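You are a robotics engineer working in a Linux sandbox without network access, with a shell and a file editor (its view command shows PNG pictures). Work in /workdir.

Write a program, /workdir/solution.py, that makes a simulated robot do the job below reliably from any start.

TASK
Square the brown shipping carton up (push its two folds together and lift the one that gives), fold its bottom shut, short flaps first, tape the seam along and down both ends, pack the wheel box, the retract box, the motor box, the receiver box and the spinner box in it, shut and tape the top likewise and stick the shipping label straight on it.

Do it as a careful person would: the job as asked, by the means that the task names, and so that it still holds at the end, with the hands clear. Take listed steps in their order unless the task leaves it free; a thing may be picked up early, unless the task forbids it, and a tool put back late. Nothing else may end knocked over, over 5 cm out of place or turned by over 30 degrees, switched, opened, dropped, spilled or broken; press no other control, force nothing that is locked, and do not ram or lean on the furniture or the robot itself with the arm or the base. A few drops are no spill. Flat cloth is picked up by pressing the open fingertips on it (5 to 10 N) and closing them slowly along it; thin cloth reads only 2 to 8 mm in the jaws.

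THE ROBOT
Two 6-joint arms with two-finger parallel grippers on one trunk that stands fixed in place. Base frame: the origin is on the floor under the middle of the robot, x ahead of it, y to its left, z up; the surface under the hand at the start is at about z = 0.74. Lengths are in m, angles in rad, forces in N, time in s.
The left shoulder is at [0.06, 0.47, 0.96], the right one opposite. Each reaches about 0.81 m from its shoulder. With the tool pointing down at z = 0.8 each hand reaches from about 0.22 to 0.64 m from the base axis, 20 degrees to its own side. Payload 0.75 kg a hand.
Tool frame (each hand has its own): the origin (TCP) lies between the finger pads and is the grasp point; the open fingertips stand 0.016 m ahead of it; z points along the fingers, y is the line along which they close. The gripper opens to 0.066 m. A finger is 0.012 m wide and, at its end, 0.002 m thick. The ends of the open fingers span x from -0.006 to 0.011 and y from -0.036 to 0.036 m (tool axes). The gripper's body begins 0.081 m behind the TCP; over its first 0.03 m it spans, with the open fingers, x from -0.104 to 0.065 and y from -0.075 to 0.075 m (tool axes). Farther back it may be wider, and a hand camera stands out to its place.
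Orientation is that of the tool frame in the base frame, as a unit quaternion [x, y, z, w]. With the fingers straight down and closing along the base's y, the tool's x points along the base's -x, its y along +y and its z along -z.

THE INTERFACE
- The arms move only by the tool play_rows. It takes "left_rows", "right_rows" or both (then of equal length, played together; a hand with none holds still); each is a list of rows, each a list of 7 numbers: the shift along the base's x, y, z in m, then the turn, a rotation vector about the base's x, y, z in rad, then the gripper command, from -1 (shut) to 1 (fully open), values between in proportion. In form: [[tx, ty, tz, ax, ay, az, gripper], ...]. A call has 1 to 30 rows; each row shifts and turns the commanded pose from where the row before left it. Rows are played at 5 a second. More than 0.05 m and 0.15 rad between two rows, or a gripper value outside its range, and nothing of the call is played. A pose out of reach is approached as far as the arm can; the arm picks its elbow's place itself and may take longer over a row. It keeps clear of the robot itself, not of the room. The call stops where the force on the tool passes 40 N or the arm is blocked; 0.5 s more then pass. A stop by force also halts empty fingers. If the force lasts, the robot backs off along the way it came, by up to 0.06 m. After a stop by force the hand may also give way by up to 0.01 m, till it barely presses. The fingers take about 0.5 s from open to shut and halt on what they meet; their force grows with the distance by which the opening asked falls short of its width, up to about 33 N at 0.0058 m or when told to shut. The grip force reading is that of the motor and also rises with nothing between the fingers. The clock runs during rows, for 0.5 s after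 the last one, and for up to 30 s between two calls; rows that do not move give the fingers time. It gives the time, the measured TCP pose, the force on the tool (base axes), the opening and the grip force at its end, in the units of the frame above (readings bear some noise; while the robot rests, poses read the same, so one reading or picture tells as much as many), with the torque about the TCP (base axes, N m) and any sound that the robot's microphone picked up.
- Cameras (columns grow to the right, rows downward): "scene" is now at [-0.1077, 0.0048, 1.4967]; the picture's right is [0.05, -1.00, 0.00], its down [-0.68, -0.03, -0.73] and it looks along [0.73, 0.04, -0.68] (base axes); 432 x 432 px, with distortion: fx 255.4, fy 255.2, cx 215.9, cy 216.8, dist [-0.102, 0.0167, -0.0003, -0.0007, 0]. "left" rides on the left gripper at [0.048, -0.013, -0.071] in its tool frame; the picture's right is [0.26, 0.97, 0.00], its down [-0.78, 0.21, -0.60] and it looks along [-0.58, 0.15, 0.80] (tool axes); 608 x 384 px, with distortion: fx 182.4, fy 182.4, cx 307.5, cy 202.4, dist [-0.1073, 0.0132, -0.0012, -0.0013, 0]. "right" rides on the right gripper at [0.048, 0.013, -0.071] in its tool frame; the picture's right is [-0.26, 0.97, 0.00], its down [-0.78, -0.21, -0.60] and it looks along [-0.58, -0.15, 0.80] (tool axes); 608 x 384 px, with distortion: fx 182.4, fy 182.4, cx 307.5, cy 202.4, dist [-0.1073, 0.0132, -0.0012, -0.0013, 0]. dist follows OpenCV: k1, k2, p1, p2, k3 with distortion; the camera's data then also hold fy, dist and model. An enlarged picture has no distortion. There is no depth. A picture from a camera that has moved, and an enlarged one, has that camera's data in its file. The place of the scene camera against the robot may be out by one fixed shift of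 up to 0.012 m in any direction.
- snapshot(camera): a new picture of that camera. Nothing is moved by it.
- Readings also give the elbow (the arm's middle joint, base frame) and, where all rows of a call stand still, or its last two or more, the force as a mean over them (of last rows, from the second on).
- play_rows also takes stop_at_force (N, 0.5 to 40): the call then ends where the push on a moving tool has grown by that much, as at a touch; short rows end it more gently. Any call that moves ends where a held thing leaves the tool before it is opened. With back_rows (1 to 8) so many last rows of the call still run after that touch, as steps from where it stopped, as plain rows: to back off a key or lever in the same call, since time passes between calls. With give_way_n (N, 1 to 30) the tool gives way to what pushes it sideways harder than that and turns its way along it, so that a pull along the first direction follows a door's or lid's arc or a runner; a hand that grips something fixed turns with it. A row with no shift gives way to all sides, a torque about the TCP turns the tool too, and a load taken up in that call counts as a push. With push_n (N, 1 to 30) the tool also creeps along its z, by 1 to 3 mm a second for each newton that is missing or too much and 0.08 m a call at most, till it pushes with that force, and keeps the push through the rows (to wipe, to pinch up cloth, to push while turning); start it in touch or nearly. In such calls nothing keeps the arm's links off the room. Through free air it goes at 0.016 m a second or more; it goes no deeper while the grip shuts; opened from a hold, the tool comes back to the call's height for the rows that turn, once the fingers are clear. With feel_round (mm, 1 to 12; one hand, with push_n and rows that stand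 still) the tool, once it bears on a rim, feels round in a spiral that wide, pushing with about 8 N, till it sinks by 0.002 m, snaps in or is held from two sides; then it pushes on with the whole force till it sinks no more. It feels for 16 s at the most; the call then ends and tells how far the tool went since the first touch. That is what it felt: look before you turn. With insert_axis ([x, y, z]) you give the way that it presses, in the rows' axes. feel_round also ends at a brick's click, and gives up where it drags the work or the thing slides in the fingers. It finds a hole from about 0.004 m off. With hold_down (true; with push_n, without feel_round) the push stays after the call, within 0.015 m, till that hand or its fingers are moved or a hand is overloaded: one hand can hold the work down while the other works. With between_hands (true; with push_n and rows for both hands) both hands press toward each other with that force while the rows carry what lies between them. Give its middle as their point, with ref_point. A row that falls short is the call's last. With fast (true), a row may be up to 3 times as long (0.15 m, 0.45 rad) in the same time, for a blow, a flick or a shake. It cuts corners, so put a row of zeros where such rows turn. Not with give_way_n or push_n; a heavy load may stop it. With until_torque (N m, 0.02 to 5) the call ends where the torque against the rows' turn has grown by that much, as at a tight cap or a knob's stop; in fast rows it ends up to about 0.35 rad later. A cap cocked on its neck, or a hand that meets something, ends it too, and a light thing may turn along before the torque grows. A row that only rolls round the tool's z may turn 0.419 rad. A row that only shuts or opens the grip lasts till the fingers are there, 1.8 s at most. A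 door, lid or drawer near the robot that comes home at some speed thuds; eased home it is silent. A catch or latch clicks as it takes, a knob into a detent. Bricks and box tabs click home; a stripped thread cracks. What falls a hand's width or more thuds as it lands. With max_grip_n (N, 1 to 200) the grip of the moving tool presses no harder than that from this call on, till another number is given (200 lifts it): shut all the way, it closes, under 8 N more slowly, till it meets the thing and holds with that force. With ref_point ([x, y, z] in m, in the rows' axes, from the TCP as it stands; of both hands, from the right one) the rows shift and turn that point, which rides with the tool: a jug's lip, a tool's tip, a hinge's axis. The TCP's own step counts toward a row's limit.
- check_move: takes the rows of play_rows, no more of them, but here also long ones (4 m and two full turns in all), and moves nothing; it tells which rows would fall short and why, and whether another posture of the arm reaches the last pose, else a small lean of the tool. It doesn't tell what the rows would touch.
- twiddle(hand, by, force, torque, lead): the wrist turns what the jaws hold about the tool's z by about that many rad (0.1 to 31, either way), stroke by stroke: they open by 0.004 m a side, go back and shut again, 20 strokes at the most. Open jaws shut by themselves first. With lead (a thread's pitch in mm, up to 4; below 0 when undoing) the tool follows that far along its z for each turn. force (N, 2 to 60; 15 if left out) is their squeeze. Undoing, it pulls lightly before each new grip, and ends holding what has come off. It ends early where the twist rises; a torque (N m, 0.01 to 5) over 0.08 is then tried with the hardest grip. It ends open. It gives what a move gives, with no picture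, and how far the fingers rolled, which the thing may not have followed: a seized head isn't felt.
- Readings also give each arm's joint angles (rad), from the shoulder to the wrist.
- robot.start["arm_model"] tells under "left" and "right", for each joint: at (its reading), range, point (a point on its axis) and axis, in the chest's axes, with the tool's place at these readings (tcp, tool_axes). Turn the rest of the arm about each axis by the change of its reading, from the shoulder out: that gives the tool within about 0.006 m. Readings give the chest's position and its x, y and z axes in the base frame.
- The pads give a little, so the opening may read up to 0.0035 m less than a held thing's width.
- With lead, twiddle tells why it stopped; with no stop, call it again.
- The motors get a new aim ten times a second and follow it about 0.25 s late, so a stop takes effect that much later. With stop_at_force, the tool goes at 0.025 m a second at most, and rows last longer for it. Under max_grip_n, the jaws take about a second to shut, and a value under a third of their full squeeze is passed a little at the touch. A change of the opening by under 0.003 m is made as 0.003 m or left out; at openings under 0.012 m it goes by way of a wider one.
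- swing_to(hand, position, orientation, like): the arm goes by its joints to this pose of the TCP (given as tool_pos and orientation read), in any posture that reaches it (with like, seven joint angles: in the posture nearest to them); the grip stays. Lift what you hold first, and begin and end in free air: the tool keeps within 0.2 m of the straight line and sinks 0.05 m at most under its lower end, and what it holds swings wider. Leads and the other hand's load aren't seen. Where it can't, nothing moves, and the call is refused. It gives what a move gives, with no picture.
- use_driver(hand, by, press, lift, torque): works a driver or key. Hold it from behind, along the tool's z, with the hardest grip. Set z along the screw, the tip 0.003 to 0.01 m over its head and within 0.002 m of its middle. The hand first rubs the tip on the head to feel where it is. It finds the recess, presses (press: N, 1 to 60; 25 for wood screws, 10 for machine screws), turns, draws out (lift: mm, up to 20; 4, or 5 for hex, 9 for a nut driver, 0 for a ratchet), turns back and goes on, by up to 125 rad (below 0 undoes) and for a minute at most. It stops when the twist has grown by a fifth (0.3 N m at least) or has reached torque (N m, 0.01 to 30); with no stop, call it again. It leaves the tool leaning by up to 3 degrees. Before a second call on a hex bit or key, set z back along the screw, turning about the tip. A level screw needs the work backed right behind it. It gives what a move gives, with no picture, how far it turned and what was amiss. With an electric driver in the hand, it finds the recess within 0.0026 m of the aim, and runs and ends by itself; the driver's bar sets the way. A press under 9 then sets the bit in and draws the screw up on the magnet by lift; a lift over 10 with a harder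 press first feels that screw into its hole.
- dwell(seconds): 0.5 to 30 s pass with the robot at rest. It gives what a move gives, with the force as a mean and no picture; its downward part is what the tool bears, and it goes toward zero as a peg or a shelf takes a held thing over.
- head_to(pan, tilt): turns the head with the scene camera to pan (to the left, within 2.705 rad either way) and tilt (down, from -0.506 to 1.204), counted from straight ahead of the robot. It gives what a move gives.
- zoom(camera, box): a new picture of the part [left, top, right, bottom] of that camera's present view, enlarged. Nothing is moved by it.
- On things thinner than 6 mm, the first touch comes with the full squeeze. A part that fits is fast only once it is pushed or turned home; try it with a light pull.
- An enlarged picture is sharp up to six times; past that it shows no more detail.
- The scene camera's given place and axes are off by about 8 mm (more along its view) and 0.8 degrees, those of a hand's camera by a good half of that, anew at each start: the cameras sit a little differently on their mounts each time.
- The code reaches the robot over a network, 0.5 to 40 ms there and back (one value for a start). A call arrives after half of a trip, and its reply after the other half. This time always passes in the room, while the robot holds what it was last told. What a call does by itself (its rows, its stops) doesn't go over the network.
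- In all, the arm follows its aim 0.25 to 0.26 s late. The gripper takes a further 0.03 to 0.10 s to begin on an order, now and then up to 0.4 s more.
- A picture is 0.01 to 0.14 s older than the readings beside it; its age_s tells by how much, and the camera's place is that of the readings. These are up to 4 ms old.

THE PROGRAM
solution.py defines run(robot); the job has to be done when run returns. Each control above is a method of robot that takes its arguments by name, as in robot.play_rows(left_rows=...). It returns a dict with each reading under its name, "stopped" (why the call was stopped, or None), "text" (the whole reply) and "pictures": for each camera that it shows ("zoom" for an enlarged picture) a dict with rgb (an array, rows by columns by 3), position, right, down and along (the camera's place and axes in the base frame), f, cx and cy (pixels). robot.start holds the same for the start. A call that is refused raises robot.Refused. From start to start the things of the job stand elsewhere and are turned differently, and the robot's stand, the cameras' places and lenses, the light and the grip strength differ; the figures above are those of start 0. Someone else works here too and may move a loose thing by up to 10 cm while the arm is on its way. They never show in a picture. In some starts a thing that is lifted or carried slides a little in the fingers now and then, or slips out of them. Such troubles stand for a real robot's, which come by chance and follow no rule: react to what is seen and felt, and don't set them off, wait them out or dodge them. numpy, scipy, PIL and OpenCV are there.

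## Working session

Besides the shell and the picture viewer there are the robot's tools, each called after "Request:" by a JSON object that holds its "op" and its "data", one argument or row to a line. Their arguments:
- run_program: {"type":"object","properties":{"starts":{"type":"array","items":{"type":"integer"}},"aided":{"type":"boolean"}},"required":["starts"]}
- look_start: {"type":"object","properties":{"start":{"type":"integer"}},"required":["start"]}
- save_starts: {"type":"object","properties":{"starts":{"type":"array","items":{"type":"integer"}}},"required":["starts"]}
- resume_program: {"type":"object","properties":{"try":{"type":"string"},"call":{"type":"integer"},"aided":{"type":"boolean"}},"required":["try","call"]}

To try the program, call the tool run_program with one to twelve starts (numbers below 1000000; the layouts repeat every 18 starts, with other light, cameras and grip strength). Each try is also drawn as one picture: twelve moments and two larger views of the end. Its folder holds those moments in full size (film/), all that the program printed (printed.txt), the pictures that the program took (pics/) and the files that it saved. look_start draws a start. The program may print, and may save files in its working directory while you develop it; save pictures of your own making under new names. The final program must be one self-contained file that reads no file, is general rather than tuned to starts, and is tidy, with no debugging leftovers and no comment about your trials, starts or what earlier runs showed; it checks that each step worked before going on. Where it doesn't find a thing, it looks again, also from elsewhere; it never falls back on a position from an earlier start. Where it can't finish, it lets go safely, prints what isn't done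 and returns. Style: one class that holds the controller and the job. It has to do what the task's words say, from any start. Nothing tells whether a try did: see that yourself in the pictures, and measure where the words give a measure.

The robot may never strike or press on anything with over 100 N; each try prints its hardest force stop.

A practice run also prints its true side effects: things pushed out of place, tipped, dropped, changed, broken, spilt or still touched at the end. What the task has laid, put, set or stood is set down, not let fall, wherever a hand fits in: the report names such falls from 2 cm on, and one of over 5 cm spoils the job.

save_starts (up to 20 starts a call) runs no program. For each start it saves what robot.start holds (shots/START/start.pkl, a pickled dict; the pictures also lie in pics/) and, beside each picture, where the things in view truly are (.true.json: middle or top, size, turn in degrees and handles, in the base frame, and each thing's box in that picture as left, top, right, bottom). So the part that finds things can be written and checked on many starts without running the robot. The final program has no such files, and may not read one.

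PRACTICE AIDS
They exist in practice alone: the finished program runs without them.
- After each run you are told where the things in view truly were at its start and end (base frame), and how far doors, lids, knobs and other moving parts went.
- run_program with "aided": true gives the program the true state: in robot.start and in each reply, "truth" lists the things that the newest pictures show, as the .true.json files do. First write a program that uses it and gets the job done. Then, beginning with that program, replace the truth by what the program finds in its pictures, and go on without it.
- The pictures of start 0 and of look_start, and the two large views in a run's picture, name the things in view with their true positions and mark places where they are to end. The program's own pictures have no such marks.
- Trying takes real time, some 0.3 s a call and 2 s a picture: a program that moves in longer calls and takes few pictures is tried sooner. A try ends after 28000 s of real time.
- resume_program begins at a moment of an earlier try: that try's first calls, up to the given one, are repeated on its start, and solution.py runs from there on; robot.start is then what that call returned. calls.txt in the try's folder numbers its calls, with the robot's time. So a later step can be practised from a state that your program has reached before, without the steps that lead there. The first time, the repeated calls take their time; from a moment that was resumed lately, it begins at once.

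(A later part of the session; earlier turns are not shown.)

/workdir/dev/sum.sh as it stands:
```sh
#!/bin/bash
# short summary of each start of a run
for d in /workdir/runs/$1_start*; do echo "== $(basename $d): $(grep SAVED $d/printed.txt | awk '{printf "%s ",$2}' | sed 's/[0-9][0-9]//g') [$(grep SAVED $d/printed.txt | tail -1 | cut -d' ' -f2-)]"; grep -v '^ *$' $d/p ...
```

Request:
{"op": "run_program", "data": {
  "starts": [84,85,86,87,88,89,90,91,92,93,94,95],
  "aided": true
}}

```text
start 84: the program ran to its end; ended at 961 s after 804 calls; force stops 0; side effects: none; picture: runs/125_start84/film.png
truly, at the start (base frame, m): wheel box middle [0.387, -0.462, 0.755], turned -27.0 degrees; brown shipping carton inside top [0.29, 0.105, 0.828], turned -90.0 degrees; retract box middle [0.231, -0.355, 0.756], turned 2.0 degrees; motor box middle [0.498, -0.326, 0.76], turned -81.0 degrees; receiver box middle [0.389, -0.304, 0.752], turned -64.0 degrees; spinner box middle [0.539, -0.421, 0.761], turned -114.0 degrees; shipping label middle [0.42, 0.465, 0.815], turned -90.0 degrees; brown shipping carton right wall middle [0.335, -0.1, 0.745], turned to 2.0 degrees (shut 90.0, open 0.0); brown shipping carton back top flap middle [0.429, -0.065, 0.752], turned to 0.0 degrees (shut 90.0, open 0.0); brown shipping carton back wall middle [0.335, -0.065, 0.752], turned to 178.0 degrees (shut 90.0, open 0.0); brown shipping carton left bottom flap middle [0.245, 0.14, 0.749], turned to 0.0 degrees (shut 90.0, open 0.0); brown shipping carton front bottom flap middle [0.241, 0.105, 0.742], turned to 0.0 degrees (shut 90.0, open 0.0); brown shipping carton left wall middle [0.335, 0.14, 0.749], turned to 2.0 degrees (shut 90.0, open 0.0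); brown shipping carton back bottom flap middle [0.241, -0.065, 0.752], turned to 0.0 degrees (shut 90.0, open 0.0); brown shipping carton left top flap middle [0.425, 0.14, 0.749], turned to 0.0 degrees (shut 90.0, open 0.0); brown shipping carton front top flap middle [0.429, 0.105, 0.742], turned to 0.0 degrees (shut 90.0, open 0.0)
truly, at the end (base frame, m): brown shipping carton middle [0.435, -0.001, 0.792], turned -138.0 degrees; shipping label middle [0.346, 0.095, 0.845], turned -48.0 degrees; red tape gun middle [0.348, 0.331, 0.769], turned 2.0 degrees; label feeder middle [0.446, 0.465, 0.777], turned -90.0 degrees; brown shipping carton back top flap middle [0.352, 0.099, 0.843], turned to 89.9 degrees (shut 90.0, open 0.0); brown shipping carton left top flap middle [0.436, 0.119, 0.839], turned to 89.8 degrees (shut 90.0, open 0.0); brown shipping carton back wall middle [0.323, 0.131, 0.792], turned to 88.2 degrees (shut 90.0, open 0.0); brown shipping carton left wall middle [0.469, 0.147, 0.792], turned to 91.8 degrees (shut 90.0, open 0.0); brown shipping carton front top flap middle [0.406, 0.031, 0.843], turned to 90.1 degrees (shut 90.0, open 0.0); brown shipping carton left bottom flap middle [0.436, 0.119, 0.745], turned to 89.7 degrees (shut 90.0, open 0.0); black banana plug middle [0.521, -0.591, 0.746], turned 180.0 degrees; brown shipping carton right top flap middle [0.321, 0.011, 0.838], turned to 91.6 degrees (shut 90.0, open 0.0)
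truly, parts that move: brown shipping carton right wall turns from 90 (shut) to 0 (open) degrees: 2 at the start, 2 to 103.3 on the way, 91.8 at the end; brown shipping carton back top flap turns from 90 (shut) to 0 (open) degrees: 0 at the start, -34.9 to 90.3 on the way, 89.9 at the end; brown shipping carton back wall turns from 90 (shut) to 0 (open) degrees: 178 at the start, 76.7 to 178 on the way, 88.2 at the end; brown shipping carton left bottom flap turns from 90 (shut) to 0 (open) degrees: 0 at the start, -0.5 to 172 on the way, 89.7 at the end; brown shipping carton front bottom flap turns from 90 (shut) to 0 (open) degrees: 0 at the start, -3.4 to 90.3 on the way, 90 at the end; brown shipping carton left wall turns from 90 (shut) to 0 (open) degrees: 2 at the start, 2 to 103.3 on the way, 91.8 at the end; brown shipping carton back bottom flap turns from 90 (shut) to 0 (open) degrees: 0 at the start, -13.2 to 90.3 on the way, 90 at the end; brown shipping carton left top flap turns from 90 (shut) to 0 (open) degrees: 0 at the start, -1.3 to 94 on the way, 89.8 at the end

start 85: the program ran to its end; ended at 924 s after 782 calls; force stops 0; side effects: none; picture: runs/125_start85/film.png
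truly, at the start (base frame, m): wheel box middle [0.692, -0.271, 0.755], turned -71.0 degrees; brown shipping carton inside top [0.34, 0.057, 0.828], turned -81.0 degrees; retract box middle [0.377, -0.396, 0.756], turned 126.0 degrees; motor box middle [0.325, -0.28, 0.76], turned -90.0 degrees; receiver box middle [0.568, -0.316, 0.752], turned 123.0 degrees; spinner box middle [0.442, -0.284, 0.761], turned 74.0 degrees; shipping label middle [0.603, 0.473, 0.815], turned -88.0 degrees; brown shipping carton left wall middle [0.378, 0.098, 0.749], turned to 2.0 degrees (shut 90.0, open 0.0); brown shipping carton left bottom flap middle [0.289, 0.084, 0.749], turned to 0.0 degrees (shut 90.0, open 0.0); brown shipping carton front bottom flap middle [0.291, 0.049, 0.742], turned to 0.0 degrees (shut 90.0, open 0.0); brown shipping carton left top flap middle [0.467, 0.113, 0.749], turned to 0.0 degrees (shut 90.0, open 0.0); brown shipping carton front top flap middle [0.476, 0.079, 0.742], turned to 0.0 degrees (shut 90.0, open 0.0); brown shipping carton back wall middle [0.411, -0.104, 0.752], turned to 178.0 degrees (shut 90.0, open 0.0); brown shipping carton back bottom flap middle [0.318, -0.119, 0.752], turned to 0.0 degrees (shut 90.0, open 0.0); brown shipping carton back top flap middle [0.504, -0.089, 0.752], turned to 0.0 degrees (shut 90.0, open 0.0); red tape gun middle [0.479, 0.321, 0.769], turned 1.0 degrees
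truly, at the end (base frame, m): brown shipping carton middle [0.407, -0.012, 0.792], turned -142.0 degrees; shipping label middle [0.327, 0.092, 0.845], turned -51.0 degrees; red tape gun middle [0.479, 0.325, 0.769], turned 4.0 degrees; brown shipping carton back top flap middle [0.33, 0.093, 0.843], turned to 89.7 degrees (shut 90.0, open 0.0); brown shipping carton left top flap middle [0.416, 0.107, 0.839], turned to 89.7 degrees (shut 90.0, open 0.0); brown shipping carton back wall middle [0.304, 0.127, 0.792], turned to 88.1 degrees (shut 90.0, open 0.0); brown shipping carton left wall middle [0.451, 0.133, 0.792], turned to 91.9 degrees (shut 90.0, open 0.0); brown shipping carton front top flap middle [0.38, 0.021, 0.843], turned to 90.0 degrees (shut 90.0, open 0.0); brown shipping carton left bottom flap middle [0.416, 0.107, 0.745], turned to 89.7 degrees (shut 90.0, open 0.0); label feeder middle [0.629, 0.474, 0.777], turned -88.0 degrees; brown shipping carton right top flap middle [0.294, 0.007, 0.838], turned to 91.6 degrees (shut 90.0, open 0.0)
truly, parts that move: brown shipping carton left wall turns from 90 (shut) to 0 (open) degrees: 2 at the start, 2 to 102.5 on the way, 91.9 at the end; brown shipping carton left bottom flap turns from 90 (shut) to 0 (open) degrees: 0 at the start, -0.2 to 172 on the way, 89.7 at the end; brown shipping carton front bottom flap turns from 90 (shut) to 0 (open) degrees: 0 at the start, -3.3 to 90.3 on the way, 90 at the end; brown shipping carton left top flap turns from 90 (shut) to 0 (open) degrees: 0 at the start, -1.3 to 93.9 on the way, 89.7 at the end; brown shipping carton front top flap turns from 90 (shut) to 0 (open) degrees: 0 at the start, -44.3 to 90.3 on the way, 90 at the end; brown shipping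 carton back wall turns from 90 (shut) to 0 (open) degrees: 178 at the start, 77.5 to 178 on the way, 88.1 at the end; brown shipping carton back bottom flap turns from 90 (shut) to 0 (open) degrees: 0 at the start, -16.9 to 90.3 on the way, 90 at the end; brown shipping carton back top flap turns from 90 (shut) to 0 (open) degrees: 0 at the start, -40.6 to 90.3 on the way, 89.7 at the end

start 86: the program ran to its end; ended at 924 s after 807 calls; force stops 0; side effects: none; picture: runs/125_start86/film.png
truly, at the start (base frame, m): wheel box middle [0.687, -0.33, 0.755], turned -75.0 degrees; brown shipping carton inside top [0.364, 0.153, 0.828], turned -100.0 degrees; retract box middle [0.446, -0.229, 0.756], turned 7.0 degrees; motor box middle [0.293, -0.252, 0.76], turned 60.0 degrees; receiver box middle [0.675, -0.125, 0.752], turned -155.0 degrees; spinner box middle [0.575, -0.251, 0.761], turned 3.0 degrees; shipping label middle [0.461, 0.519, 0.815], turned -89.0 degrees; brown shipping carton left wall middle [0.414, 0.18, 0.749], turned to 2.0 degrees (shut 90.0, open 0.0); brown shipping carton left bottom flap middle [0.326, 0.196, 0.749], turned to 0.0 degrees (shut 90.0, open 0.0); brown shipping carton front bottom flap middle [0.316, 0.162, 0.742], turned to 0.0 degrees (shut 90.0, open 0.0); brown shipping carton left top flap middle [0.503, 0.164, 0.749], turned to 0.0 degrees (shut 90.0, open 0.0); brown shipping carton front top flap middle [0.5, 0.128, 0.742], turned to 0.0 degrees (shut 90.0, open 0.0); brown shipping carton back wall middle [0.377, -0.022, 0.752], turned to 178.0 degrees (shut 90.0, open 0.0); red tape gun middle [0.449, 0.365, 0.769], turned 2.0 degrees; brown shipping carton back bottom flap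 middle [0.285, -0.005, 0.752], turned to 0.0 degrees (shut 90.0, open 0.0); brown shipping carton back top flap middle [0.47, -0.039, 0.752], turned to 0.0 degrees (shut 90.0, open 0.0)
truly, at the end (base frame, m): brown shipping carton middle [0.409, -0.005, 0.792], turned -139.0 degrees; receiver box middle [0.409, 0.107, 0.821], turned -139.0 degrees; shipping label middle [0.323, 0.092, 0.845], turned -49.0 degrees; red tape gun middle [0.454, 0.361, 0.769], turned 2.0 degrees; brown shipping carton left top flap middle [0.412, 0.116, 0.839], turned to 89.7 degrees (shut 90.0, open 0.0); brown shipping carton back top flap middle [0.327, 0.097, 0.843], turned to 90.0 degrees (shut 90.0, open 0.0); label feeder middle [0.487, 0.519, 0.777], turned -89.0 degrees; brown shipping carton back wall middle [0.299, 0.13, 0.792], turned to 88.1 degrees (shut 90.0, open 0.0); brown shipping carton left wall middle [0.446, 0.143, 0.792], turned to 91.9 degrees (shut 90.0, open 0.0); brown shipping carton front top flap middle [0.38, 0.028, 0.843], turned to 89.9 degrees (shut 90.0, open 0.0); brown shipping carton left bottom flap middle [0.412, 0.116, 0.745], turned to 89.7 degrees (shut 90.0, open 0.0); brown shipping carton right top flap middle [0.296, 0.01, 0.838], turned to 91.8 degrees (shut 90.0, open 0.0)
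truly, parts that move: brown shipping carton left wall turns from 90 (shut) to 0 (open) degrees: 2 at the start, 2 to 97.5 on the way, 91.9 at the end; brown shipping carton left bottom flap turns from 90 (shut) to 0 (open) degrees: 0 at the start, -0.1 to 170.4 on the way, 89.7 at the end; brown shipping carton front bottom flap turns from 90 (shut) to 0 (open) degrees: 0 at the start, -3.5 to 90.3 on the way, 90 at the end; brown shipping carton left top flap turns from 90 (shut) to 0 (open) degrees: 0 at the start, -1 to 93.8 on the way, 89.7 at the end; brown shipping carton front top flap turns from 90 (shut) to 0 (open) degrees: 0 at the start, -42.3 to 90.3 on the way, 89.9 at the end; brown shipping carton back wall turns from 90 (shut) to 0 (open) degrees: 178 at the start, 82.5 to 178 on the way, 88.1 at the end; brown shipping carton back bottom flap turns from 90 (shut) to 0 (open) degrees: 0 at the start, -24 to 90.3 on the way, 90 at the end; brown shipping carton back top flap turns from 90 (shut) to 0 (open) degrees: 0 at the start, -30.6 to 90.3 on the way, 90 at the end

start 87: the program ran to its end; ended at 930 s after 786 calls; force stops 0; side effects: none; picture: runs/125_start87/film.png
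truly, at the start (base frame, m): wheel box middle [0.603, -0.449, 0.755], turned 115.0 degrees; brown shipping carton inside top [0.39, 0.105, 0.828], turned -90.0 degrees; retract box middle [0.655, -0.1, 0.756], turned -97.0 degrees; motor box middle [0.487, -0.468, 0.76], turned 5.0 degrees; receiver box middle [0.469, -0.363, 0.752], turned 10.0 degrees; spinner box middle [0.64, -0.219, 0.761], turned 136.0 degrees; shipping label middle [0.52, 0.465, 0.815], turned -90.0 degrees; brown shipping carton left bottom flap middle [0.345, 0.14, 0.749], turned to 0.0 degrees (shut 90.0, open 0.0); brown shipping carton front bottom flap middle [0.341, 0.105, 0.742], turned to 0.0 degrees (shut 90.0, open 0.0); brown shipping carton left wall middle [0.435, 0.14, 0.749], turned to 2.0 degrees (shut 90.0, open 0.0); brown shipping carton back bottom flap middle [0.341, -0.065, 0.752], turned to 0.0 degrees (shut 90.0, open 0.0); brown shipping carton left top flap middle [0.525, 0.14, 0.749], turned to 0.0 degrees (shut 90.0, open 0.0); brown shipping carton back wall middle [0.435, -0.065, 0.752], turned to 178.0 degrees (shut 90.0, open 0.0); brown shipping carton front top flap middle [0.529, 0.105, 0.742], turned to 0.0 degrees (shut 90.0, open 0.0); red tape gun middle [0.454, 0.33, 0.769], turned 0.0 degrees; brown shipping carton back top flap middle [0.529, -0.065, 0.752], turned to 0.0 degrees (shut 90.0, open 0.0)
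truly, at the end (base frame, m): brown shipping carton middle [0.409, -0.007, 0.792], turned -140.0 degrees; retract box middle [0.414, 0.109, 0.793], turned -140.0 degrees; shipping label middle [0.297, 0.069, 0.847], turned -48.0 degrees; red tape gun middle [0.457, 0.33, 0.769], turned 2.0 degrees; brown shipping carton back top flap middle [0.33, 0.096, 0.845], turned to 87.3 degrees (shut 90.0, open 0.0); brown shipping carton left top flap middle [0.415, 0.113, 0.839], turned to 89.7 degrees (shut 90.0, open 0.0); brown shipping carton back wall middle [0.302, 0.129, 0.792], turned to 88.1 degrees (shut 90.0, open 0.0); label feeder middle [0.546, 0.465, 0.777], turned -90.0 degrees; brown shipping carton left wall middle [0.449, 0.139, 0.792], turned to 91.9 degrees (shut 90.0, open 0.0); brown shipping carton front top flap middle [0.382, 0.025, 0.845], turned to 87.1 degrees (shut 90.0, open 0.0); brown shipping carton left bottom flap middle [0.415, 0.113, 0.745], turned to 89.7 degrees (shut 90.0, open 0.0); brown shipping carton right top flap middle [0.296, 0.009, 0.838], turned to 91.7 degrees (shut 90.0, open 0.0)
truly, parts that move: brown shipping carton left bottom flap turns from 90 (shut) to 0 (open) degrees: 0 at the start, 0 to 170.1 on the way, 89.7 at the end; brown shipping carton front bottom flap turns from 90 (shut) to 0 (open) degrees: 0 at the start, -3.4 to 90.3 on the way, 90 at the end; brown shipping carton left wall turns from 90 (shut) to 0 (open) degrees: 2 at the start, 2 to 103.1 on the way, 91.9 at the end; brown shipping carton back bottom flap turns from 90 (shut) to 0 (open) degrees: 0 at the start, -15.5 to 90.3 on the way, 90 at the end; brown shipping carton left top flap turns from 90 (shut) to 0 (open) degrees: 0 at the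 start, -1.3 to 93.9 on the way, 89.7 at the end; brown shipping carton back wall turns from 90 (shut) to 0 (open) degrees: 178 at the start, 76.9 to 178 on the way, 88.1 at the end; brown shipping carton front top flap turns from 90 (shut) to 0 (open) degrees: 0 at the start, -40.5 to 90.3 on the way, 87.1 at the end; brown shipping carton back top flap turns from 90 (shut) to 0 (open) degrees: 0 at the start, -40.2 to 90.3 on the way, 87.3 at the end

start 88: the program ran to its end; ended at 996 s after 852 calls; force stops 0; side effects: none; picture: runs/125_start88/film.png
truly, at the start (base frame, m): wheel box middle [0.563, -0.391, 0.755], turned -118.0 degrees; brown shipping carton inside top [0.361, 0.058, 0.828], turned -76.0 degrees; retract box middle [0.438, -0.317, 0.756], turned -31.0 degrees; motor box middle [0.324, -0.295, 0.76], turned -142.0 degrees; receiver box middle [0.249, -0.422, 0.752], turned 96.0 degrees; spinner box middle [0.329, -0.392, 0.761], turned 13.0 degrees; shipping label middle [0.419, 0.468, 0.815], turned -91.0 degrees; brown shipping carton left bottom flap middle [0.309, 0.081, 0.749], turned to 0.0 degrees (shut 90.0, open 0.0); brown shipping carton front bottom flap middle [0.314, 0.046, 0.742], turned to 0.0 degrees (shut 90.0, open 0.0); brown shipping carton left wall middle [0.396, 0.103, 0.749], turned to 2.0 degrees (shut 90.0, open 0.0); brown shipping carton back bottom flap middle [0.356, -0.119, 0.752], turned to 0.0 degrees (shut 90.0, open 0.0); brown shipping carton left top flap middle [0.483, 0.126, 0.749], turned to 0.0 degrees (shut 90.0, open 0.0); brown shipping carton back wall middle [0.447, -0.095, 0.752], turned to 178.0 degrees (shut 90.0, open 0.0); brown shipping carton front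 top flap middle [0.496, 0.093, 0.742], turned to 0.0 degrees (shut 90.0, open 0.0); red tape gun middle [0.395, 0.316, 0.769], turned 5.0 degrees; brown shipping carton back top flap middle [0.538, -0.072, 0.752], turned to 0.0 degrees (shut 90.0, open 0.0)
truly, at the end (base frame, m): brown shipping carton middle [0.41, -0.013, 0.792], turned -141.0 degrees; shipping label middle [0.328, 0.087, 0.845], turned -51.0 degrees; red tape gun middle [0.392, 0.322, 0.769], turned 8.0 degrees; label feeder middle [0.445, 0.468, 0.777], turned -91.0 degrees; brown shipping carton back top flap middle [0.332, 0.092, 0.843], turned to 90.0 degrees (shut 90.0, open 0.0); brown shipping carton left top flap middle [0.418, 0.107, 0.839], turned to 89.8 degrees (shut 90.0, open 0.0); brown shipping carton back wall middle [0.305, 0.126, 0.792], turned to 88.1 degrees (shut 90.0, open 0.0); brown shipping carton left wall middle [0.452, 0.133, 0.792], turned to 91.9 degrees (shut 90.0, open 0.0); brown shipping carton front top flap middle [0.383, 0.021, 0.843], turned to 90.0 degrees (shut 90.0, open 0.0); black banana plug middle [0.521, -0.591, 0.746], turned 180.0 degrees; brown shipping carton left bottom flap middle [0.418, 0.107, 0.745], turned to 89.7 degrees (shut 90.0, open 0.0); brown shipping carton right top flap middle [0.297, 0.006, 0.837], turned to 92.2 degrees (shut 90.0, open 0.0)
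truly, parts that move: brown shipping carton left bottom flap turns from 90 (shut) to 0 (open) degrees: 0 at the start, -1 to 172 on the way, 89.7 at the end; brown shipping carton front bottom flap turns from 90 (shut) to 0 (open) degrees: 0 at the start, -3.5 to 90.3 on the way, 90 at the end; brown shipping carton left wall turns from 90 (shut) to 0 (open) degrees: 2 at the start, 2 to 103.1 on the way, 91.9 at the end; brown shipping carton back bottom flap turns from 90 (shut) to 0 (open) degrees: 0 at the start, -14.2 to 90.3 on the way, 90 at the end; brown shipping carton left top flap turns from 90 (shut) to 0 (open) degrees: 0 at the start, -1.8 to 93.7 on the way, 89.8 at the end; brown shipping carton back wall turns from 90 (shut) to 0 (open) degrees: 178 at the start, 76.9 to 178 on the way, 88.1 at the end; brown shipping carton front top flap turns from 90 (shut) to 0 (open) degrees: 0 at the start, -36.3 to 90.4 on the way, 90 at the end; brown shipping carton back top flap turns from 90 (shut) to 0 (open) degrees: 0 at the start, -37.3 to 90.3 on the way, 90 at the end

start 89: the program ran to its end; ended at 461 s after 363 calls; force stops 0; side effects: none; picture: runs/125_start89/film.png
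truly, at the start (base frame, m): wheel box middle [0.505, -0.445, 0.755], turned -90.0 degrees; brown shipping carton inside top [0.415, 0.075, 0.828], turned -86.0 degrees; retract box middle [0.636, -0.419, 0.756], turned -150.0 degrees; motor box middle [0.294, -0.353, 0.76], turned -139.0 degrees; receiver box middle [0.66, -0.156, 0.752], turned -22.0 degrees; spinner box middle [0.678, -0.291, 0.761], turned 34.0 degrees; shipping label middle [0.52, 0.465, 0.815], turned -90.0 degrees; brown shipping carton left bottom flap middle [0.368, 0.107, 0.749], turned to 0.0 degrees (shut 90.0, open 0.0); brown shipping carton front bottom flap middle [0.366, 0.072, 0.742], turned to 0.0 degrees (shut 90.0, open 0.0); brown shipping carton left wall middle [0.457, 0.113, 0.749], turned to 2.0 degrees (shut 90.0, open 0.0); brown shipping carton back bottom flap middle [0.377, -0.097, 0.752], turned to 0.0 degrees (shut 90.0, open 0.0); brown shipping carton right bottom flap middle [0.383, -0.132, 0.745], turned to -0.0 degrees (shut 90.0, open 0.0); brown shipping carton left top flap middle [0.547, 0.119, 0.749], turned to 0.0 degrees (shut 90.0, open 0.0); brown shipping carton back wall middle [0.471, -0.091, 0.752], turned to 178.0 degrees (shut 90.0, open 0.0); brown shipping carton front top flap middle [0.553, 0.084, 0.742], turned to 0.0 degrees (shut 90.0, open 0.0); red tape gun middle [0.454, 0.33, 0.769], turned 0.0 degrees
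truly, at the end (base frame, m): brown shipping carton middle [0.314, 0.132, 0.876], turned -139.0 degrees; wheel box middle [0.505, -0.445, 0.755], turned -90.0 degrees; brown shipping carton inside top [0.372, 0.067, 0.921], turned -139.0 degrees; retract box middle [0.636, -0.419, 0.756], turned -150.0 degrees; motor box middle [0.294, -0.353, 0.76], turned -139.0 degrees; receiver box middle [0.66, -0.156, 0.752], turned -22.0 degrees; spinner box middle [0.678, -0.291, 0.761], turned 34.0 degrees; shipping label middle [0.52, 0.465, 0.815], turned -90.0 degrees; red tape gun middle [0.317, 0.375, 0.767], turned 6.0 degrees; brown shipping carton front top flap middle [0.315, 0.131, 0.783], turned to 1.7 degrees (shut 90.0, open 0.0); brown shipping carton front bottom flap middle [0.343, 0.1, 0.927], turned to 89.9 degrees (shut 90.0, open 0.0); brown shipping carton left bottom flap middle [0.434, 0.12, 0.923], turned to 90.6 degrees (shut 90.0, open 0.0); brown shipping carton left wall middle [0.466, 0.149, 0.876], turned to 92.1 degrees (shut 90.0, open 0.0); brown shipping carton left top flap middle [0.466, 0.15, 0.787], turned to -1.1 degrees (shut 90.0, open 0.0); brown shipping carton right bottom flap middle [0.314, 0.019, 0.922], turned to 92.2 degrees (shut 90.0, open 0.0); label feeder middle [0.546, 0.465, 0.777], turned -90.0 degrees
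truly, parts that move: brown shipping carton left bottom flap turns from 90 (shut) to 0 (open) degrees: 0 at the start, -1.4 to 170.7 on the way, 90.6 at the end; brown shipping carton front bottom flap turns from 90 (shut) to 0 (open) degrees: 0 at the start, -3.4 to 90.4 on the way, 89.9 at the end; brown shipping carton left wall turns from 90 (shut) to 0 (open) degrees: 2 at the start, 2 to 98.2 on the way, 92.1 at the end; brown shipping carton back bottom flap turns from 90 (shut) to 0 (open) degrees: 0 at the start, -11.7 to 90.4 on the way, 90.2 at the end; brown shipping carton right bottom flap turns from 90 (shut) to 0 (open) degrees: -0 at the start, -0.3 to 172 on the way, 92.2 at the end; brown shipping carton left top flap turns from 90 (shut) to 0 (open) degrees: 0 at the start, -1.3 to 0 on the way, -1.1 at the end; brown shipping carton back wall turns from 90 (shut) to 0 (open) degrees: 178 at the start, 81.8 to 178 on the way, 87.9 at the end; brown shipping carton front top flap turns from 90 (shut) to 0 (open) degrees: 0 at the start, -0.6 to 3.3 on the way, 1.7 at the end

start 90: the program ran to its end; ended at 928 s after 778 calls; force stops 0; side effects: none; picture: runs/125_start90/film.png
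truly, at the start (base frame, m): wheel box middle [0.574, -0.254, 0.755], turned 174.0 degrees; brown shipping carton inside top [0.382, 0.096, 0.828], turned -59.0 degrees; retract box middle [0.674, -0.386, 0.756], turned 120.0 degrees; motor box middle [0.35, -0.248, 0.76], turned -6.0 degrees; receiver box middle [0.406, -0.356, 0.752], turned 38.0 degrees; spinner box middle [0.513, -0.379, 0.761], turned -54.0 degrees; shipping label middle [0.515, 0.472, 0.815], turned -88.0 degrees; brown shipping carton back bottom flap middle [0.427, -0.075, 0.752], turned to 0.0 degrees (shut 90.0, open 0.0); brown shipping carton left bottom flap middle [0.325, 0.103, 0.749], turned to 0.0 degrees (shut 90.0, open 0.0); brown shipping carton front bottom flap middle [0.339, 0.07, 0.742], turned to 0.0 degrees (shut 90.0, open 0.0); brown shipping carton left wall middle [0.402, 0.149, 0.749], turned to 2.0 degrees (shut 90.0, open 0.0); brown shipping carton back wall middle [0.507, -0.027, 0.752], turned to 178.0 degrees (shut 90.0, open 0.0); brown shipping carton left top flap middle [0.479, 0.195, 0.749], turned to 0.0 degrees (shut 90.0, open 0.0); brown shipping carton front top flap middle [0.5, 0.167, 0.742], turned to 0.0 degrees (shut 90.0, open 0.0); brown shipping carton back top flap middle [0.588, 0.021, 0.752], turned to 0.0 degrees (shut 90.0, open 0.0); red tape gun middle [0.453, 0.331, 0.769], turned 0.0 degrees
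truly, at the end (base frame, m): brown shipping carton middle [0.414, -0.012, 0.792], turned -140.0 degrees; shipping label middle [0.329, 0.088, 0.845], turned -50.0 degrees; red tape gun middle [0.454, 0.338, 0.769], turned 5.0 degrees; brown shipping carton back top flap middle [0.335, 0.091, 0.843], turned to 90.1 degrees (shut 90.0, open 0.0); brown shipping carton left top flap middle [0.42, 0.108, 0.839], turned to 89.9 degrees (shut 90.0, open 0.0); label feeder middle [0.541, 0.473, 0.777], turned -88.0 degrees; brown shipping carton back wall middle [0.307, 0.124, 0.792], turned to 88.1 degrees (shut 90.0, open 0.0); brown shipping carton left wall middle [0.454, 0.134, 0.792], turned to 91.9 degrees (shut 90.0, open 0.0); brown shipping carton front top flap middle [0.387, 0.021, 0.843], turned to 90.2 degrees (shut 90.0, open 0.0); brown shipping carton left bottom flap middle [0.42, 0.108, 0.745], turned to 89.7 degrees (shut 90.0, open 0.0); brown shipping carton right top flap middle [0.302, 0.004, 0.838], turned to 91.8 degrees (shut 90.0, open 0.0)
truly, parts that move: brown shipping carton back bottom flap turns from 90 (shut) to 0 (open) degrees: 0 at the start, -22.3 to 90.3 on the way, 90 at the end; brown shipping carton left bottom flap turns from 90 (shut) to 0 (open) degrees: 0 at the start, -1.2 to 171.9 on the way, 89.7 at the end; brown shipping carton front bottom flap turns from 90 (shut) to 0 (open) degrees: 0 at the start, -3.4 to 90.3 on the way, 90 at the end; brown shipping carton left wall turns from 90 (shut) to 0 (open) degrees: 2 at the start, 2 to 97.6 on the way, 91.9 at the end; brown shipping carton back wall turns from 90 (shut) to 0 (open) degrees: 178 at the start, 82.4 to 178 on the way, 88.1 at the end; brown shipping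 carton left top flap turns from 90 (shut) to 0 (open) degrees: 0 at the start, -1 to 93.6 on the way, 89.9 at the end; brown shipping carton front top flap turns from 90 (shut) to 0 (open) degrees: 0 at the start, -40 to 90.4 on the way, 90.2 at the end; brown shipping carton back top flap turns from 90 (shut) to 0 (open) degrees: 0 at the start, -40.5 to 90.3 on the way, 90.1 at the end

start 91: the program ran to its end; ended at 896 s after 776 calls; force stops 0; side effects: none; picture: runs/125_start91/film.png
truly, at the start (base frame, m): wheel box middle [0.37, -0.4, 0.755], turned -113.0 degrees; brown shipping carton inside top [0.287, 0.048, 0.828], turned -81.0 degrees; retract box middle [0.528, -0.247, 0.756], turned 24.0 degrees; motor box middle [0.321, -0.295, 0.76], turned 160.0 degrees; receiver box middle [0.419, -0.266, 0.752], turned 126.0 degrees; spinner box middle [0.481, -0.39, 0.761], turned -28.0 degrees; shipping label middle [0.458, 0.476, 0.815], turned -93.0 degrees; brown shipping carton left wall middle [0.326, 0.09, 0.749], turned to 2.0 degrees (shut 90.0, open 0.0); brown shipping carton left top flap middle [0.414, 0.103, 0.749], turned to 0.0 degrees (shut 90.0, open 0.0); brown shipping carton left bottom flap middle [0.237, 0.076, 0.749], turned to 0.0 degrees (shut 90.0, open 0.0); brown shipping carton front top flap middle [0.424, 0.069, 0.742], turned to 0.0 degrees (shut 90.0, open 0.0); brown shipping carton front bottom flap middle [0.238, 0.041, 0.742], turned to 0.0 degrees (shut 90.0, open 0.0); brown shipping carton back wall middle [0.356, -0.113, 0.752], turned to 178.0 degrees (shut 90.0, open 0.0); brown shipping carton right wall middle [0.362, -0.148, 0.745], turned to 2.0 degrees (shut 90.0, open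 0.0); brown shipping carton back top flap middle [0.449, -0.099, 0.752], turned to 0.0 degrees (shut 90.0, open 0.0); brown shipping carton back bottom flap middle [0.264, -0.127, 0.752], turned to 0.0 degrees (shut 90.0, open 0.0)
truly, at the end (base frame, m): brown shipping carton middle [0.414, -0.013, 0.792], turned -141.0 degrees; shipping label middle [0.333, 0.089, 0.845], turned -50.0 degrees; label feeder middle [0.484, 0.475, 0.777], turned -93.0 degrees; red tape gun middle [0.467, 0.314, 0.769], turned 6.0 degrees; brown shipping carton back top flap middle [0.335, 0.091, 0.843], turned to 90.1 degrees (shut 90.0, open 0.0); brown shipping carton left top flap middle [0.421, 0.107, 0.839], turned to 89.8 degrees (shut 90.0, open 0.0); brown shipping carton back wall middle [0.308, 0.124, 0.792], turned to 88.1 degrees (shut 90.0, open 0.0); brown shipping carton left wall middle [0.455, 0.133, 0.792], turned to 91.9 degrees (shut 90.0, open 0.0); brown shipping carton front top flap middle [0.386, 0.02, 0.843], turned to 90.1 degrees (shut 90.0, open 0.0); brown shipping carton right top flap middle [0.301, 0.004, 0.838], turned to 91.8 degrees (shut 90.0, open 0.0)
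truly, parts that move: brown shipping carton left wall turns from 90 (shut) to 0 (open) degrees: 2 at the start, 2 to 96.8 on the way, 91.9 at the end; brown shipping carton left top flap turns from 90 (shut) to 0 (open) degrees: 0 at the start, -0.8 to 93.9 on the way, 89.8 at the end; brown shipping carton left bottom flap turns from 90 (shut) to 0 (open) degrees: 0 at the start, 0 to 170 on the way, 89.7 at the end; brown shipping carton front top flap turns from 90 (shut) to 0 (open) degrees: 0 at the start, -38.6 to 90.3 on the way, 90.1 at the end; brown shipping carton front bottom flap turns from 90 (shut) to 0 (open) degrees: 0 at the start, -3.3 to 90.4 on the way, 90 at the end; brown shipping carton back wall turns from 90 (shut) to 0 (open) degrees: 178 at the start, 83.2 to 178 on the way, 88.1 at the end; brown shipping carton right wall turns from 90 (shut) to 0 (open) degrees: 2 at the start, 2 to 96.8 on the way, 91.9 at the end; brown shipping carton back top flap turns from 90 (shut) to 0 (open) degrees: 0 at the start, -31.3 to 90.3 on the way, 90.1 at the end

start 92: the program ran to its end; ended at 924 s after 781 calls; force stops 0; side effects: none; picture: runs/125_start92/film.png
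truly, at the start (base frame, m): wheel box middle [0.671, -0.089, 0.755], turned -4.0 degrees; brown shipping carton inside top [0.445, 0.059, 0.828], turned -97.0 degrees; retract box middle [0.334, -0.293, 0.756], turned 108.0 degrees; motor box middle [0.41, -0.412, 0.76], turned -150.0 degrees; receiver box middle [0.575, -0.354, 0.752], turned -37.0 degrees; spinner box middle [0.447, -0.291, 0.761], turned -167.0 degrees; shipping label middle [0.592, 0.473, 0.815], turned -93.0 degrees; brown shipping carton left bottom flap middle [0.404, 0.099, 0.749], turned to 0.0 degrees (shut 90.0, open 0.0); brown shipping carton back bottom flap middle [0.376, -0.104, 0.752], turned to 0.0 degrees (shut 90.0, open 0.0); brown shipping carton front bottom flap middle [0.396, 0.065, 0.742], turned to 0.0 degrees (shut 90.0, open 0.0); brown shipping carton back wall middle [0.469, -0.115, 0.752], turned to 178.0 degrees (shut 90.0, open 0.0); brown shipping carton left wall middle [0.493, 0.089, 0.749], turned to 2.0 degrees (shut 90.0, open 0.0); brown shipping carton back top flap middle [0.562, -0.126, 0.752], turned to 0.0 degrees (shut 90.0, open 0.0); red tape gun middle [0.482, 0.319, 0.769], turned 2.0 degrees; brown shipping carton left top flap middle [0.582, 0.078, 0.749], turned to 0.0 degrees (shut 90.0, open 0.0)
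truly, at the end (base frame, m): brown shipping carton middle [0.414, -0.007, 0.792], turned -139.0 degrees; wheel box middle [0.42, 0.107, 0.762], turned 41.0 degrees; shipping label middle [0.329, 0.091, 0.846], turned -49.0 degrees; red tape gun middle [0.485, 0.318, 0.769], turned 3.0 degrees; brown shipping carton back top flap middle [0.333, 0.095, 0.844], turned to 88.5 degrees (shut 90.0, open 0.0); brown shipping carton left top flap middle [0.418, 0.113, 0.839], turned to 89.7 degrees (shut 90.0, open 0.0); brown shipping carton back wall middle [0.305, 0.128, 0.792], turned to 88.1 degrees (shut 90.0, open 0.0); brown shipping carton left wall middle [0.452, 0.14, 0.792], turned to 91.9 degrees (shut 90.0, open 0.0); brown shipping carton front top flap middle [0.386, 0.025, 0.843], turned to 89.6 degrees (shut 90.0, open 0.0); label feeder middle [0.618, 0.471, 0.777], turned -93.0 degrees; brown shipping carton left bottom flap middle [0.418, 0.113, 0.745], turned to 89.7 degrees (shut 90.0, open 0.0); brown shipping carton right top flap middle [0.301, 0.008, 0.838], turned to 91.7 degrees (shut 90.0, open 0.0)
truly, parts that move: brown shipping carton left bottom flap turns from 90 (shut) to 0 (open) degrees: 0 at the start, -0.3 to 172 on the way, 89.7 at the end; brown shipping carton back bottom flap turns from 90 (shut) to 0 (open) degrees: 0 at the start, -15.4 to 90.3 on the way, 90 at the end; brown shipping carton front bottom flap turns from 90 (shut) to 0 (open) degrees: 0 at the start, -3.3 to 90.3 on the way, 90 at the end; brown shipping carton back wall turns from 90 (shut) to 0 (open) degrees: 178 at the start, 76.6 to 178 on the way, 88.1 at the end; brown shipping carton left wall turns from 90 (shut) to 0 (open) degrees: 2 at the start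, 2 to 103.4 on the way, 91.9 at the end; brown shipping carton back top flap turns from 90 (shut) to 0 (open) degrees: 0 at the start, -42.5 to 90.3 on the way, 88.5 at the end; brown shipping carton left top flap turns from 90 (shut) to 0 (open) degrees: 0 at the start, -1.3 to 93.7 on the way, 89.7 at the end; brown shipping carton right bottom flap turns from 90 (shut) to 0 (open) degrees: -0 at the start, -0.2 to 171.6 on the way, 89.7 at the end

start 93: the program ran to its end; ended at 900 s after 761 calls; force stops 0; side effects: none; picture: runs/125_start93/film.png
truly, at the start (base frame, m): wheel box middle [0.436, -0.371, 0.755], turned 79.0 degrees; brown shipping carton inside top [0.442, 0.102, 0.828], turned -103.0 degrees; retract box middle [0.56, -0.344, 0.756], turned -180.0 degrees; motor box middle [0.45, -0.261, 0.76], turned 44.0 degrees; receiver box middle [0.652, -0.152, 0.752], turned -111.0 degrees; spinner box middle [0.662, -0.257, 0.761], turned -126.0 degrees; shipping label middle [0.563, 0.471, 0.815], turned -92.0 degrees; brown shipping carton left bottom flap middle [0.406, 0.146, 0.749], turned to 0.0 degrees (shut 90.0, open 0.0); brown shipping carton front bottom flap middle [0.394, 0.113, 0.742], turned to 0.0 degrees (shut 90.0, open 0.0); brown shipping carton back bottom flap middle [0.356, -0.053, 0.752], turned to 0.0 degrees (shut 90.0, open 0.0); black banana plug middle [0.621, -0.591, 0.746], turned 180.0 degrees; brown shipping carton left wall middle [0.493, 0.126, 0.749], turned to 2.0 degrees (shut 90.0, open 0.0); brown shipping carton back wall middle [0.447, -0.074, 0.752], turned to 178.0 degrees (shut 90.0, open 0.0); white banana plug middle [0.663, -0.601, 0.746], turned 180.0 degrees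; brown shipping carton right wall middle [0.439, -0.108, 0.745], turned to 2.0 degrees (shut 90.0, open 0.0)
truly, at the end (base frame, m): brown shipping carton middle [0.401, -0.013, 0.792], turned -141.0 degrees; shipping label middle [0.321, 0.091, 0.845], turned -51.0 degrees; brown shipping carton back top flap middle [0.324, 0.093, 0.843], turned to 90.0 degrees (shut 90.0, open 0.0); brown shipping carton left top flap middle [0.41, 0.107, 0.839], turned to 89.9 degrees (shut 90.0, open 0.0); brown shipping carton back wall middle [0.298, 0.127, 0.792], turned to 88.1 degrees (shut 90.0, open 0.0); red tape gun middle [0.535, 0.318, 0.769], turned 6.0 degrees; brown shipping carton left wall middle [0.445, 0.133, 0.792], turned to 91.9 degrees (shut 90.0, open 0.0); label feeder middle [0.589, 0.47, 0.777], turned -92.0 degrees; brown shipping carton front top flap middle [0.374, 0.021, 0.843], turned to 90.2 degrees (shut 90.0, open 0.0); brown shipping carton left bottom flap middle [0.41, 0.107, 0.745], turned to 89.7 degrees (shut 90.0, open 0.0); brown shipping carton right top flap middle [0.289, 0.007, 0.838], turned to 91.8 degrees (shut 90.0, open 0.0)
truly, parts that move: brown shipping carton left bottom flap turns from 90 (shut) to 0 (open) degrees: 0 at the start, -1 to 170.2 on the way, 89.7 at the end; brown shipping carton front bottom flap turns from 90 (shut) to 0 (open) degrees: 0 at the start, -3.3 to 90.3 on the way, 90 at the end; brown shipping carton back bottom flap turns from 90 (shut) to 0 (open) degrees: 0 at the start, -11.1 to 90.3 on the way, 90 at the end; brown shipping carton left wall turns from 90 (shut) to 0 (open) degrees: 2 at the start, 2 to 99.2 on the way, 91.9 at the end; brown shipping carton back wall turns from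 90 (shut) to 0 (open) degrees: 178 at the start, 80.8 to 178 on the way, 88.1 at the end; brown shipping carton right wall turns from 90 (shut) to 0 (open) degrees: 2 at the start, 2 to 99.2 on the way, 91.9 at the end; brown shipping carton right bottom flap turns from 90 (shut) to 0 (open) degrees: -0 at the start, -0.7 to 172 on the way, 89.7 at the end; brown shipping carton back top flap turns from 90 (shut) to 0 (open) degrees: 0 at the start, -37.1 to 90.3 on the way, 90 at the end

start 94: the program ran to its end; ended at 39 s after 72 calls; force stops 0; side effects: none; picture: runs/125_start94/film.png
truly, at the start (base frame, m): wheel box middle [0.366, -0.387, 0.755], turned -169.0 degrees; brown shipping carton inside top [0.422, 0.08, 0.828], turned -91.0 degrees; retract box middle [0.563, -0.346, 0.756], turned 84.0 degrees; motor box middle [0.365, -0.271, 0.76], turned -16.0 degrees; receiver box middle [0.669, -0.248, 0.752], turned 104.0 degrees; spinner box middle [0.658, -0.131, 0.761], turned -149.0 degrees; shipping label middle [0.48, 0.471, 0.815], turned -86.0 degrees; brown shipping carton left bottom flap middle [0.378, 0.117, 0.749], turned to 0.0 degrees (shut 90.0, open 0.0); brown shipping carton front bottom flap middle [0.373, 0.082, 0.742], turned to 0.0 degrees (shut 90.0, open 0.0); brown shipping carton back bottom flap middle [0.369, -0.088, 0.752], turned to 0.0 degrees (shut 90.0, open 0.0); brown shipping carton back wall middle [0.462, -0.091, 0.752], turned to 178.0 degrees (shut 90.0, open 0.0); brown shipping carton left wall middle [0.468, 0.114, 0.749], turned to 2.0 degrees (shut 90.0, open 0.0); brown shipping carton back top flap middle [0.556, -0.093, 0.752], turned to 0.0 degrees (shut 90.0, open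 0.0); brown shipping carton left top flap middle [0.558, 0.112, 0.749], turned to 0.0 degrees (shut 90.0, open 0.0); brown shipping carton front top flap middle [0.561, 0.077, 0.742], turned to 0.0 degrees (shut 90.0, open 0.0); red tape gun middle [0.446, 0.317, 0.769], turned 5.0 degrees
truly, at the end (base frame, m): wheel box middle [0.366, -0.387, 0.755], turned -169.0 degrees; brown shipping carton inside top [0.422, 0.08, 0.828], turned -91.0 degrees; retract box middle [0.563, -0.346, 0.756], turned 84.0 degrees; motor box middle [0.365, -0.271, 0.76], turned -16.0 degrees; receiver box middle [0.669, -0.248, 0.752], turned 104.0 degrees; spinner box middle [0.658, -0.131, 0.761], turned -149.0 degrees; shipping label middle [0.48, 0.471, 0.815], turned -86.0 degrees; red tape gun middle [0.446, 0.317, 0.769], turned 5.0 degrees; label feeder middle [0.506, 0.473, 0.777], turned -86.0 degrees; brown shipping carton left bottom flap middle [0.378, 0.117, 0.749], turned to 0.0 degrees (shut 90.0, open 0.0); brown shipping carton right bottom flap middle [0.372, -0.124, 0.745], turned to -0.0 degrees (shut 90.0, open 0.0); brown shipping carton right wall middle [0.461, -0.126, 0.745], turned to 2.0 degrees (shut 90.0, open 0.0); brown shipping carton back bottom flap middle [0.369, -0.088, 0.752], turned to 0.0 degrees (shut 90.0, open 0.0); brown shipping carton left wall middle [0.468, 0.114, 0.749], turned to 2.0 degrees (shut 90.0, open 0.0); brown shipping carton front bottom flap middle [0.373, 0.082, 0.742], turned to 0.0 degrees (shut 90.0, open 0.0); brown shipping carton back wall middle [0.462, -0.091, 0.752], turned to 178.0 degrees (shut 90.0, open 0.0)
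truly, parts that move: brown shipping carton left bottom flap turns from 90 (shut) to 0 (open) degrees: 0 at the start, 0 to 0 on the way, 0 at the end; brown shipping carton front bottom flap turns from 90 (shut) to 0 (open) degrees: 0 at the start, 0 to 0 on the way, 0 at the end; brown shipping carton back bottom flap turns from 90 (shut) to 0 (open) degrees: 0 at the start, 0 to 0 on the way, 0 at the end; brown shipping carton back wall turns from 90 (shut) to 0 (open) degrees: 178 at the start, 178 to 178 on the way, 178 at the end; brown shipping carton left wall turns from 90 (shut) to 0 (open) degrees: 2 at the start, 2 to 2 on the way, 2 at the end; brown shipping carton back top flap turns from 90 (shut) to 0 (open) degrees: 0 at the start, 0 to 0 on the way, 0 at the end; brown shipping carton left top flap turns from 90 (shut) to 0 (open) degrees: 0 at the start, 0 to 0 on the way, 0 at the end; brown shipping carton front top flap turns from 90 (shut) to 0 (open) degrees: 0 at the start, 0 to 0 on the way, 0 at the end

start 95: the program ran to its end; ended at 1108 s after 924 calls; force stops 0; side effects: none; picture: runs/125_start95/film.png
truly, at the start (base frame, m): wheel box middle [0.549, -0.226, 0.755], turned 5.0 degrees; brown shipping carton inside top [0.39, 0.105, 0.828], turned -90.0 degrees; retract box middle [0.455, -0.412, 0.756], turned -5.0 degrees; motor box middle [0.296, -0.28, 0.76], turned 18.0 degrees; receiver box middle [0.636, -0.187, 0.752], turned 76.0 degrees; spinner box middle [0.356, -0.363, 0.761], turned -173.0 degrees; shipping label middle [0.52, 0.465, 0.815], turned -90.0 degrees; brown shipping carton back bottom flap middle [0.341, -0.065, 0.752], turned to 0.0 degrees (shut 90.0, open 0.0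); brown shipping carton left bottom flap middle [0.345, 0.14, 0.749], turned to 0.0 degrees (shut 90.0, open 0.0); brown shipping carton front bottom flap middle [0.341, 0.105, 0.742], turned to 0.0 degrees (shut 90.0, open 0.0); brown shipping carton back wall middle [0.435, -0.065, 0.752], turned to 178.0 degrees (shut 90.0, open 0.0); brown shipping carton left wall middle [0.435, 0.14, 0.749], turned to 2.0 degrees (shut 90.0, open 0.0); brown shipping carton back top flap middle [0.529, -0.065, 0.752], turned to 0.0 degrees (shut 90.0, open 0.0); brown shipping carton left top flap middle [0.525, 0.14, 0.749], turned to 0.0 degrees (shut 90.0, open 0.0); brown shipping carton front top flap middle [0.529, 0.105, 0.742], turned to 0.0 degrees (shut 90.0, open 0.0); red tape gun middle [0.454, 0.33, 0.769], turned 0.0 degrees
truly, at the end (base frame, m): brown shipping carton middle [0.442, 0.0, 0.792], turned -136.0 degrees; shipping label middle [0.348, 0.091, 0.845], turned -45.0 degrees; red tape gun middle [0.46, 0.328, 0.769], turned 2.0 degrees; brown shipping carton left top flap middle [0.439, 0.12, 0.839], turned to 89.7 degrees (shut 90.0, open 0.0); brown shipping carton back top flap middle [0.355, 0.097, 0.843], turned to 89.9 degrees (shut 90.0, open 0.0); label feeder middle [0.546, 0.465, 0.777], turned -90.0 degrees; brown shipping carton back wall middle [0.325, 0.128, 0.792], turned to 88.3 degrees (shut 90.0, open 0.0); brown shipping carton left wall middle [0.471, 0.149, 0.792], turned to 91.7 degrees (shut 90.0, open 0.0); brown shipping carton front top flap middle [0.412, 0.031, 0.843], turned to 90.0 degrees (shut 90.0, open 0.0); brown shipping carton left bottom flap middle [0.439, 0.12, 0.745], turned to 89.7 degrees (shut 90.0, open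 0.0); brown shipping carton right top flap middle [0.328, 0.008, 0.838], turned to 91.5 degrees (shut 90.0, open 0.0); brown shipping carton right wall middle [0.296, -0.021, 0.792], turned to 91.7 degrees (shut 90.0, open 0.0)
truly, parts that move: brown shipping carton back bottom flap turns from 90 (shut) to 0 (open) degrees: 0 at the start, -17.1 to 90.3 on the way, 90 at the end; brown shipping carton left bottom flap turns from 90 (shut) to 0 (open) degrees: 0 at the start, 0 to 172 on the way, 89.7 at the end; brown shipping carton front bottom flap turns from 90 (shut) to 0 (open) degrees: 0 at the start, -3.5 to 90.3 on the way, 90 at the end; brown shipping carton back wall turns from 90 (shut) to 0 (open) degrees: 178 at the start, 80.7 to 178 on the way, 88.3 at the end; brown shipping carton left wall turns from 90 (shut) to 0 (open) degrees: 2 at the start, 2 to 99.3 on the way, 91.7 at the end; brown shipping carton back top flap turns from 90 (shut) to 0 (open) degrees: 0 at the start, -37.9 to 90.3 on the way, 89.9 at the end; brown shipping carton left top flap turns from 90 (shut) to 0 (open) degrees: 0 at the start, -0.3 to 94 on the way, 89.7 at the end; brown shipping carton front top flap turns from 90 (shut) to 0 (open) degrees: 0 at the start, -44.6 to 90.3 on the way, 90 at the end
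```

```bash
cd /workdir && N=8 bash dev/sum.sh 125; tail -5 /tmp/bx.txt; tail -5 /tmp/bh.txt
```

```text
== 125_start84: calibrate slide pop stand twist start fold carry crease hold tape roll carry flare stow stow stow stow stow fold hold tape stick  [23stick 804 t 961]
  <717> heard: snap, rip
[803] end label s,w,z -4,49,-4 yaw -0 tilt 0 ft [0.845, 0.845] age 0 e -0,-1,6 F 7,-2,2
ALL DONE
== 125_start85: calibrate slide pop stand twist start fold carry crease hold tape roll carry flare stow stow stow stow stow fold hold tape stick  [23stick 782 t 923]
  <706> heard: snap, rip
[781] end label s,w,z 0,46,-4 yaw 1 tilt 0 ft [0.845, 0.846] age 0 e -4,-1,8 F 6,-2,2
ALL DONE
== 125_start86: calibrate slide pop stand twist start fold carry crease hold tape roll carry flare stow stow stow stow stow fold hold tape stick  [23stick 807 t 924]
  <737> heard: snap, rip
[806] end label s,w,z -6,45,-4 yaw -1 tilt 0 ft [0.845, 0.845] age 0 e 1,1,4 F 6,-2,3
ALL DONE
== 125_start87: calibrate pop stand twist start fold carry crease hold tape roll carry flare stow stow stow stow stow fold hold tape stick  [22stick 786 t 930]
  <715> heard: snap, rip
[785] end label s,w,z -37,47,-2 yaw 2 tilt 3 ft [0.845, 0.849] age 0 e 2,-3,3 F 6,-2,1
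ALL DONE
== 125_start88: calibrate slide pop stand twist start fold carry crease hold tape roll carry flare stow stow stow stow stow fold hold tape stick  [23stick 852 t 996]
  <765> heard: snap, rip
[851] end label s,w,z -7,47,-4 yaw 0 tilt 0 ft [0.845, 0.845] age 0 e -1,1,5 F 7,-2,2
ALL DONE
== 125_start89: calibrate slide pop stand twist start fold carry crease hold  [10hold 194 t 234]
  <257> stopped in row 8 (left hand): the held thing left the tool
Trouble: a move was cut short (stopped in row 8 (left hand): the held thing left the tool).
Trouble: the tape gun cannot be gripped.
Trouble: the tape gun cannot be gripped.
Trouble: the tape gun cannot be gripped.
GAVE UP
    raise RuntimeError('the tape gun cannot be gripped')
RuntimeError: the tape gun cannot be gripped
== 125_start90: calibrate slide pop stand twist start fold carry crease hold tape roll carry flare stow stow stow stow stow fold hold tape stick  [23stick 778 t 927]
  <703> heard: snap, rip, snap, rip
[777] end label s,w,z -1,46,-4 yaw 0 tilt 0 ft [0.845, 0.845] age 0 e 2,1,7 F 5,-2,2
ALL DONE
== 125_start91: calibrate slide pop stand twist start fold carry crease hold tape roll carry flare stow stow stow stow stow fold hold tape stick  [23stick 776 t 896]
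  <704> heard: snap, rip
[775] end label s,w,z 3,47,-4 yaw 1 tilt 0 ft [0.845, 0.845] age 0 e -5,-1,5 F 6,-2,2
ALL DONE
== 125_start92: calibrate slide pop stand twist start fold carry crease hold tape roll carry flare stow stow stow stow stow fold hold tape stick  [23stick 781 t 923]
  <706> heard: snap, rip
[780] end label s,w,z -1,45,-3 yaw 0 tilt 1 ft [0.845, 0.847] age 0 e -2,-1,5 F 6,-2,2
ALL DONE
== 125_start93: calibrate slide pop stand twist start fold carry crease hold tape roll carry flare stow stow stow stow stow fold hold tape stick  [23stick 761 t 899]
  <687> heard: snap, rip
[760] end label s,w,z -1,50,-4 yaw 1 tilt 0 ft [0.845, 0.845] age 0 e -0,-2,5 F 8,-2,2
ALL DONE
== 125_start94:  []
Trouble: the carton is not seen in the shape that it should have.
Trouble: the carton is not seen in the shape that it should have.
Trouble: the carton is not seen in the shape that it should have.
Trouble: the carton is not seen in the shape that it should have.
GAVE UP
== 125_start95: calibrate pop stand twist start fold carry crease hold hold tape roll carry flare stow stow stow stow stow fold hold tape hold tape stick  [25stick 924 t 1107]
  <200> stopped in row 4 (left hand): the held thing left the tool
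Trouble: a move was cut short (stopped in row 4 (left hand): the held thing left the tool).
  <222> stopped in row 3 (left hand): the held thing left the tool
  <753> heard: snap, rip
[923] end label s,w,z -3,44,-4 yaw 0 tilt 0 ft [0.845, 0.845] age 0 e -0,2,-2 F 6,-2,2
ALL DONE
108_start71 452 motor 0.59 [ 2. -3.  1. -2.]
100_start53 458 motor 0.59 [ 3. -1.  1. -2.]
100_start53 461 motor 0.59 [ 4. -1.  1. -1.]
108_start68 348 wheel 0.61 [9. 4. 2. 2.]
108_start71 452 motor 0.62 [ 2. -3.  2. -2.]
100_start55/442_right. retract 0.4 [-5.  7. -5.] [37.14, 0.17, 0.21]
100_start57/422_right. retract 0.49 [-1. -2. -1.] [37.24, 0.16, 0.26]
100_start54/430_right. retract 0.53 [ 2. -6.  2.] [36.34, 0.15, 0.27]
100_start58/426_right. retract 0.57 [ 1. -2. -0.] [37.81, 0.21, 0.24]
100_start52/472_right. retract 0.58 [ 0. -0. -3.] [39.29, 0.16, 0.32]
```

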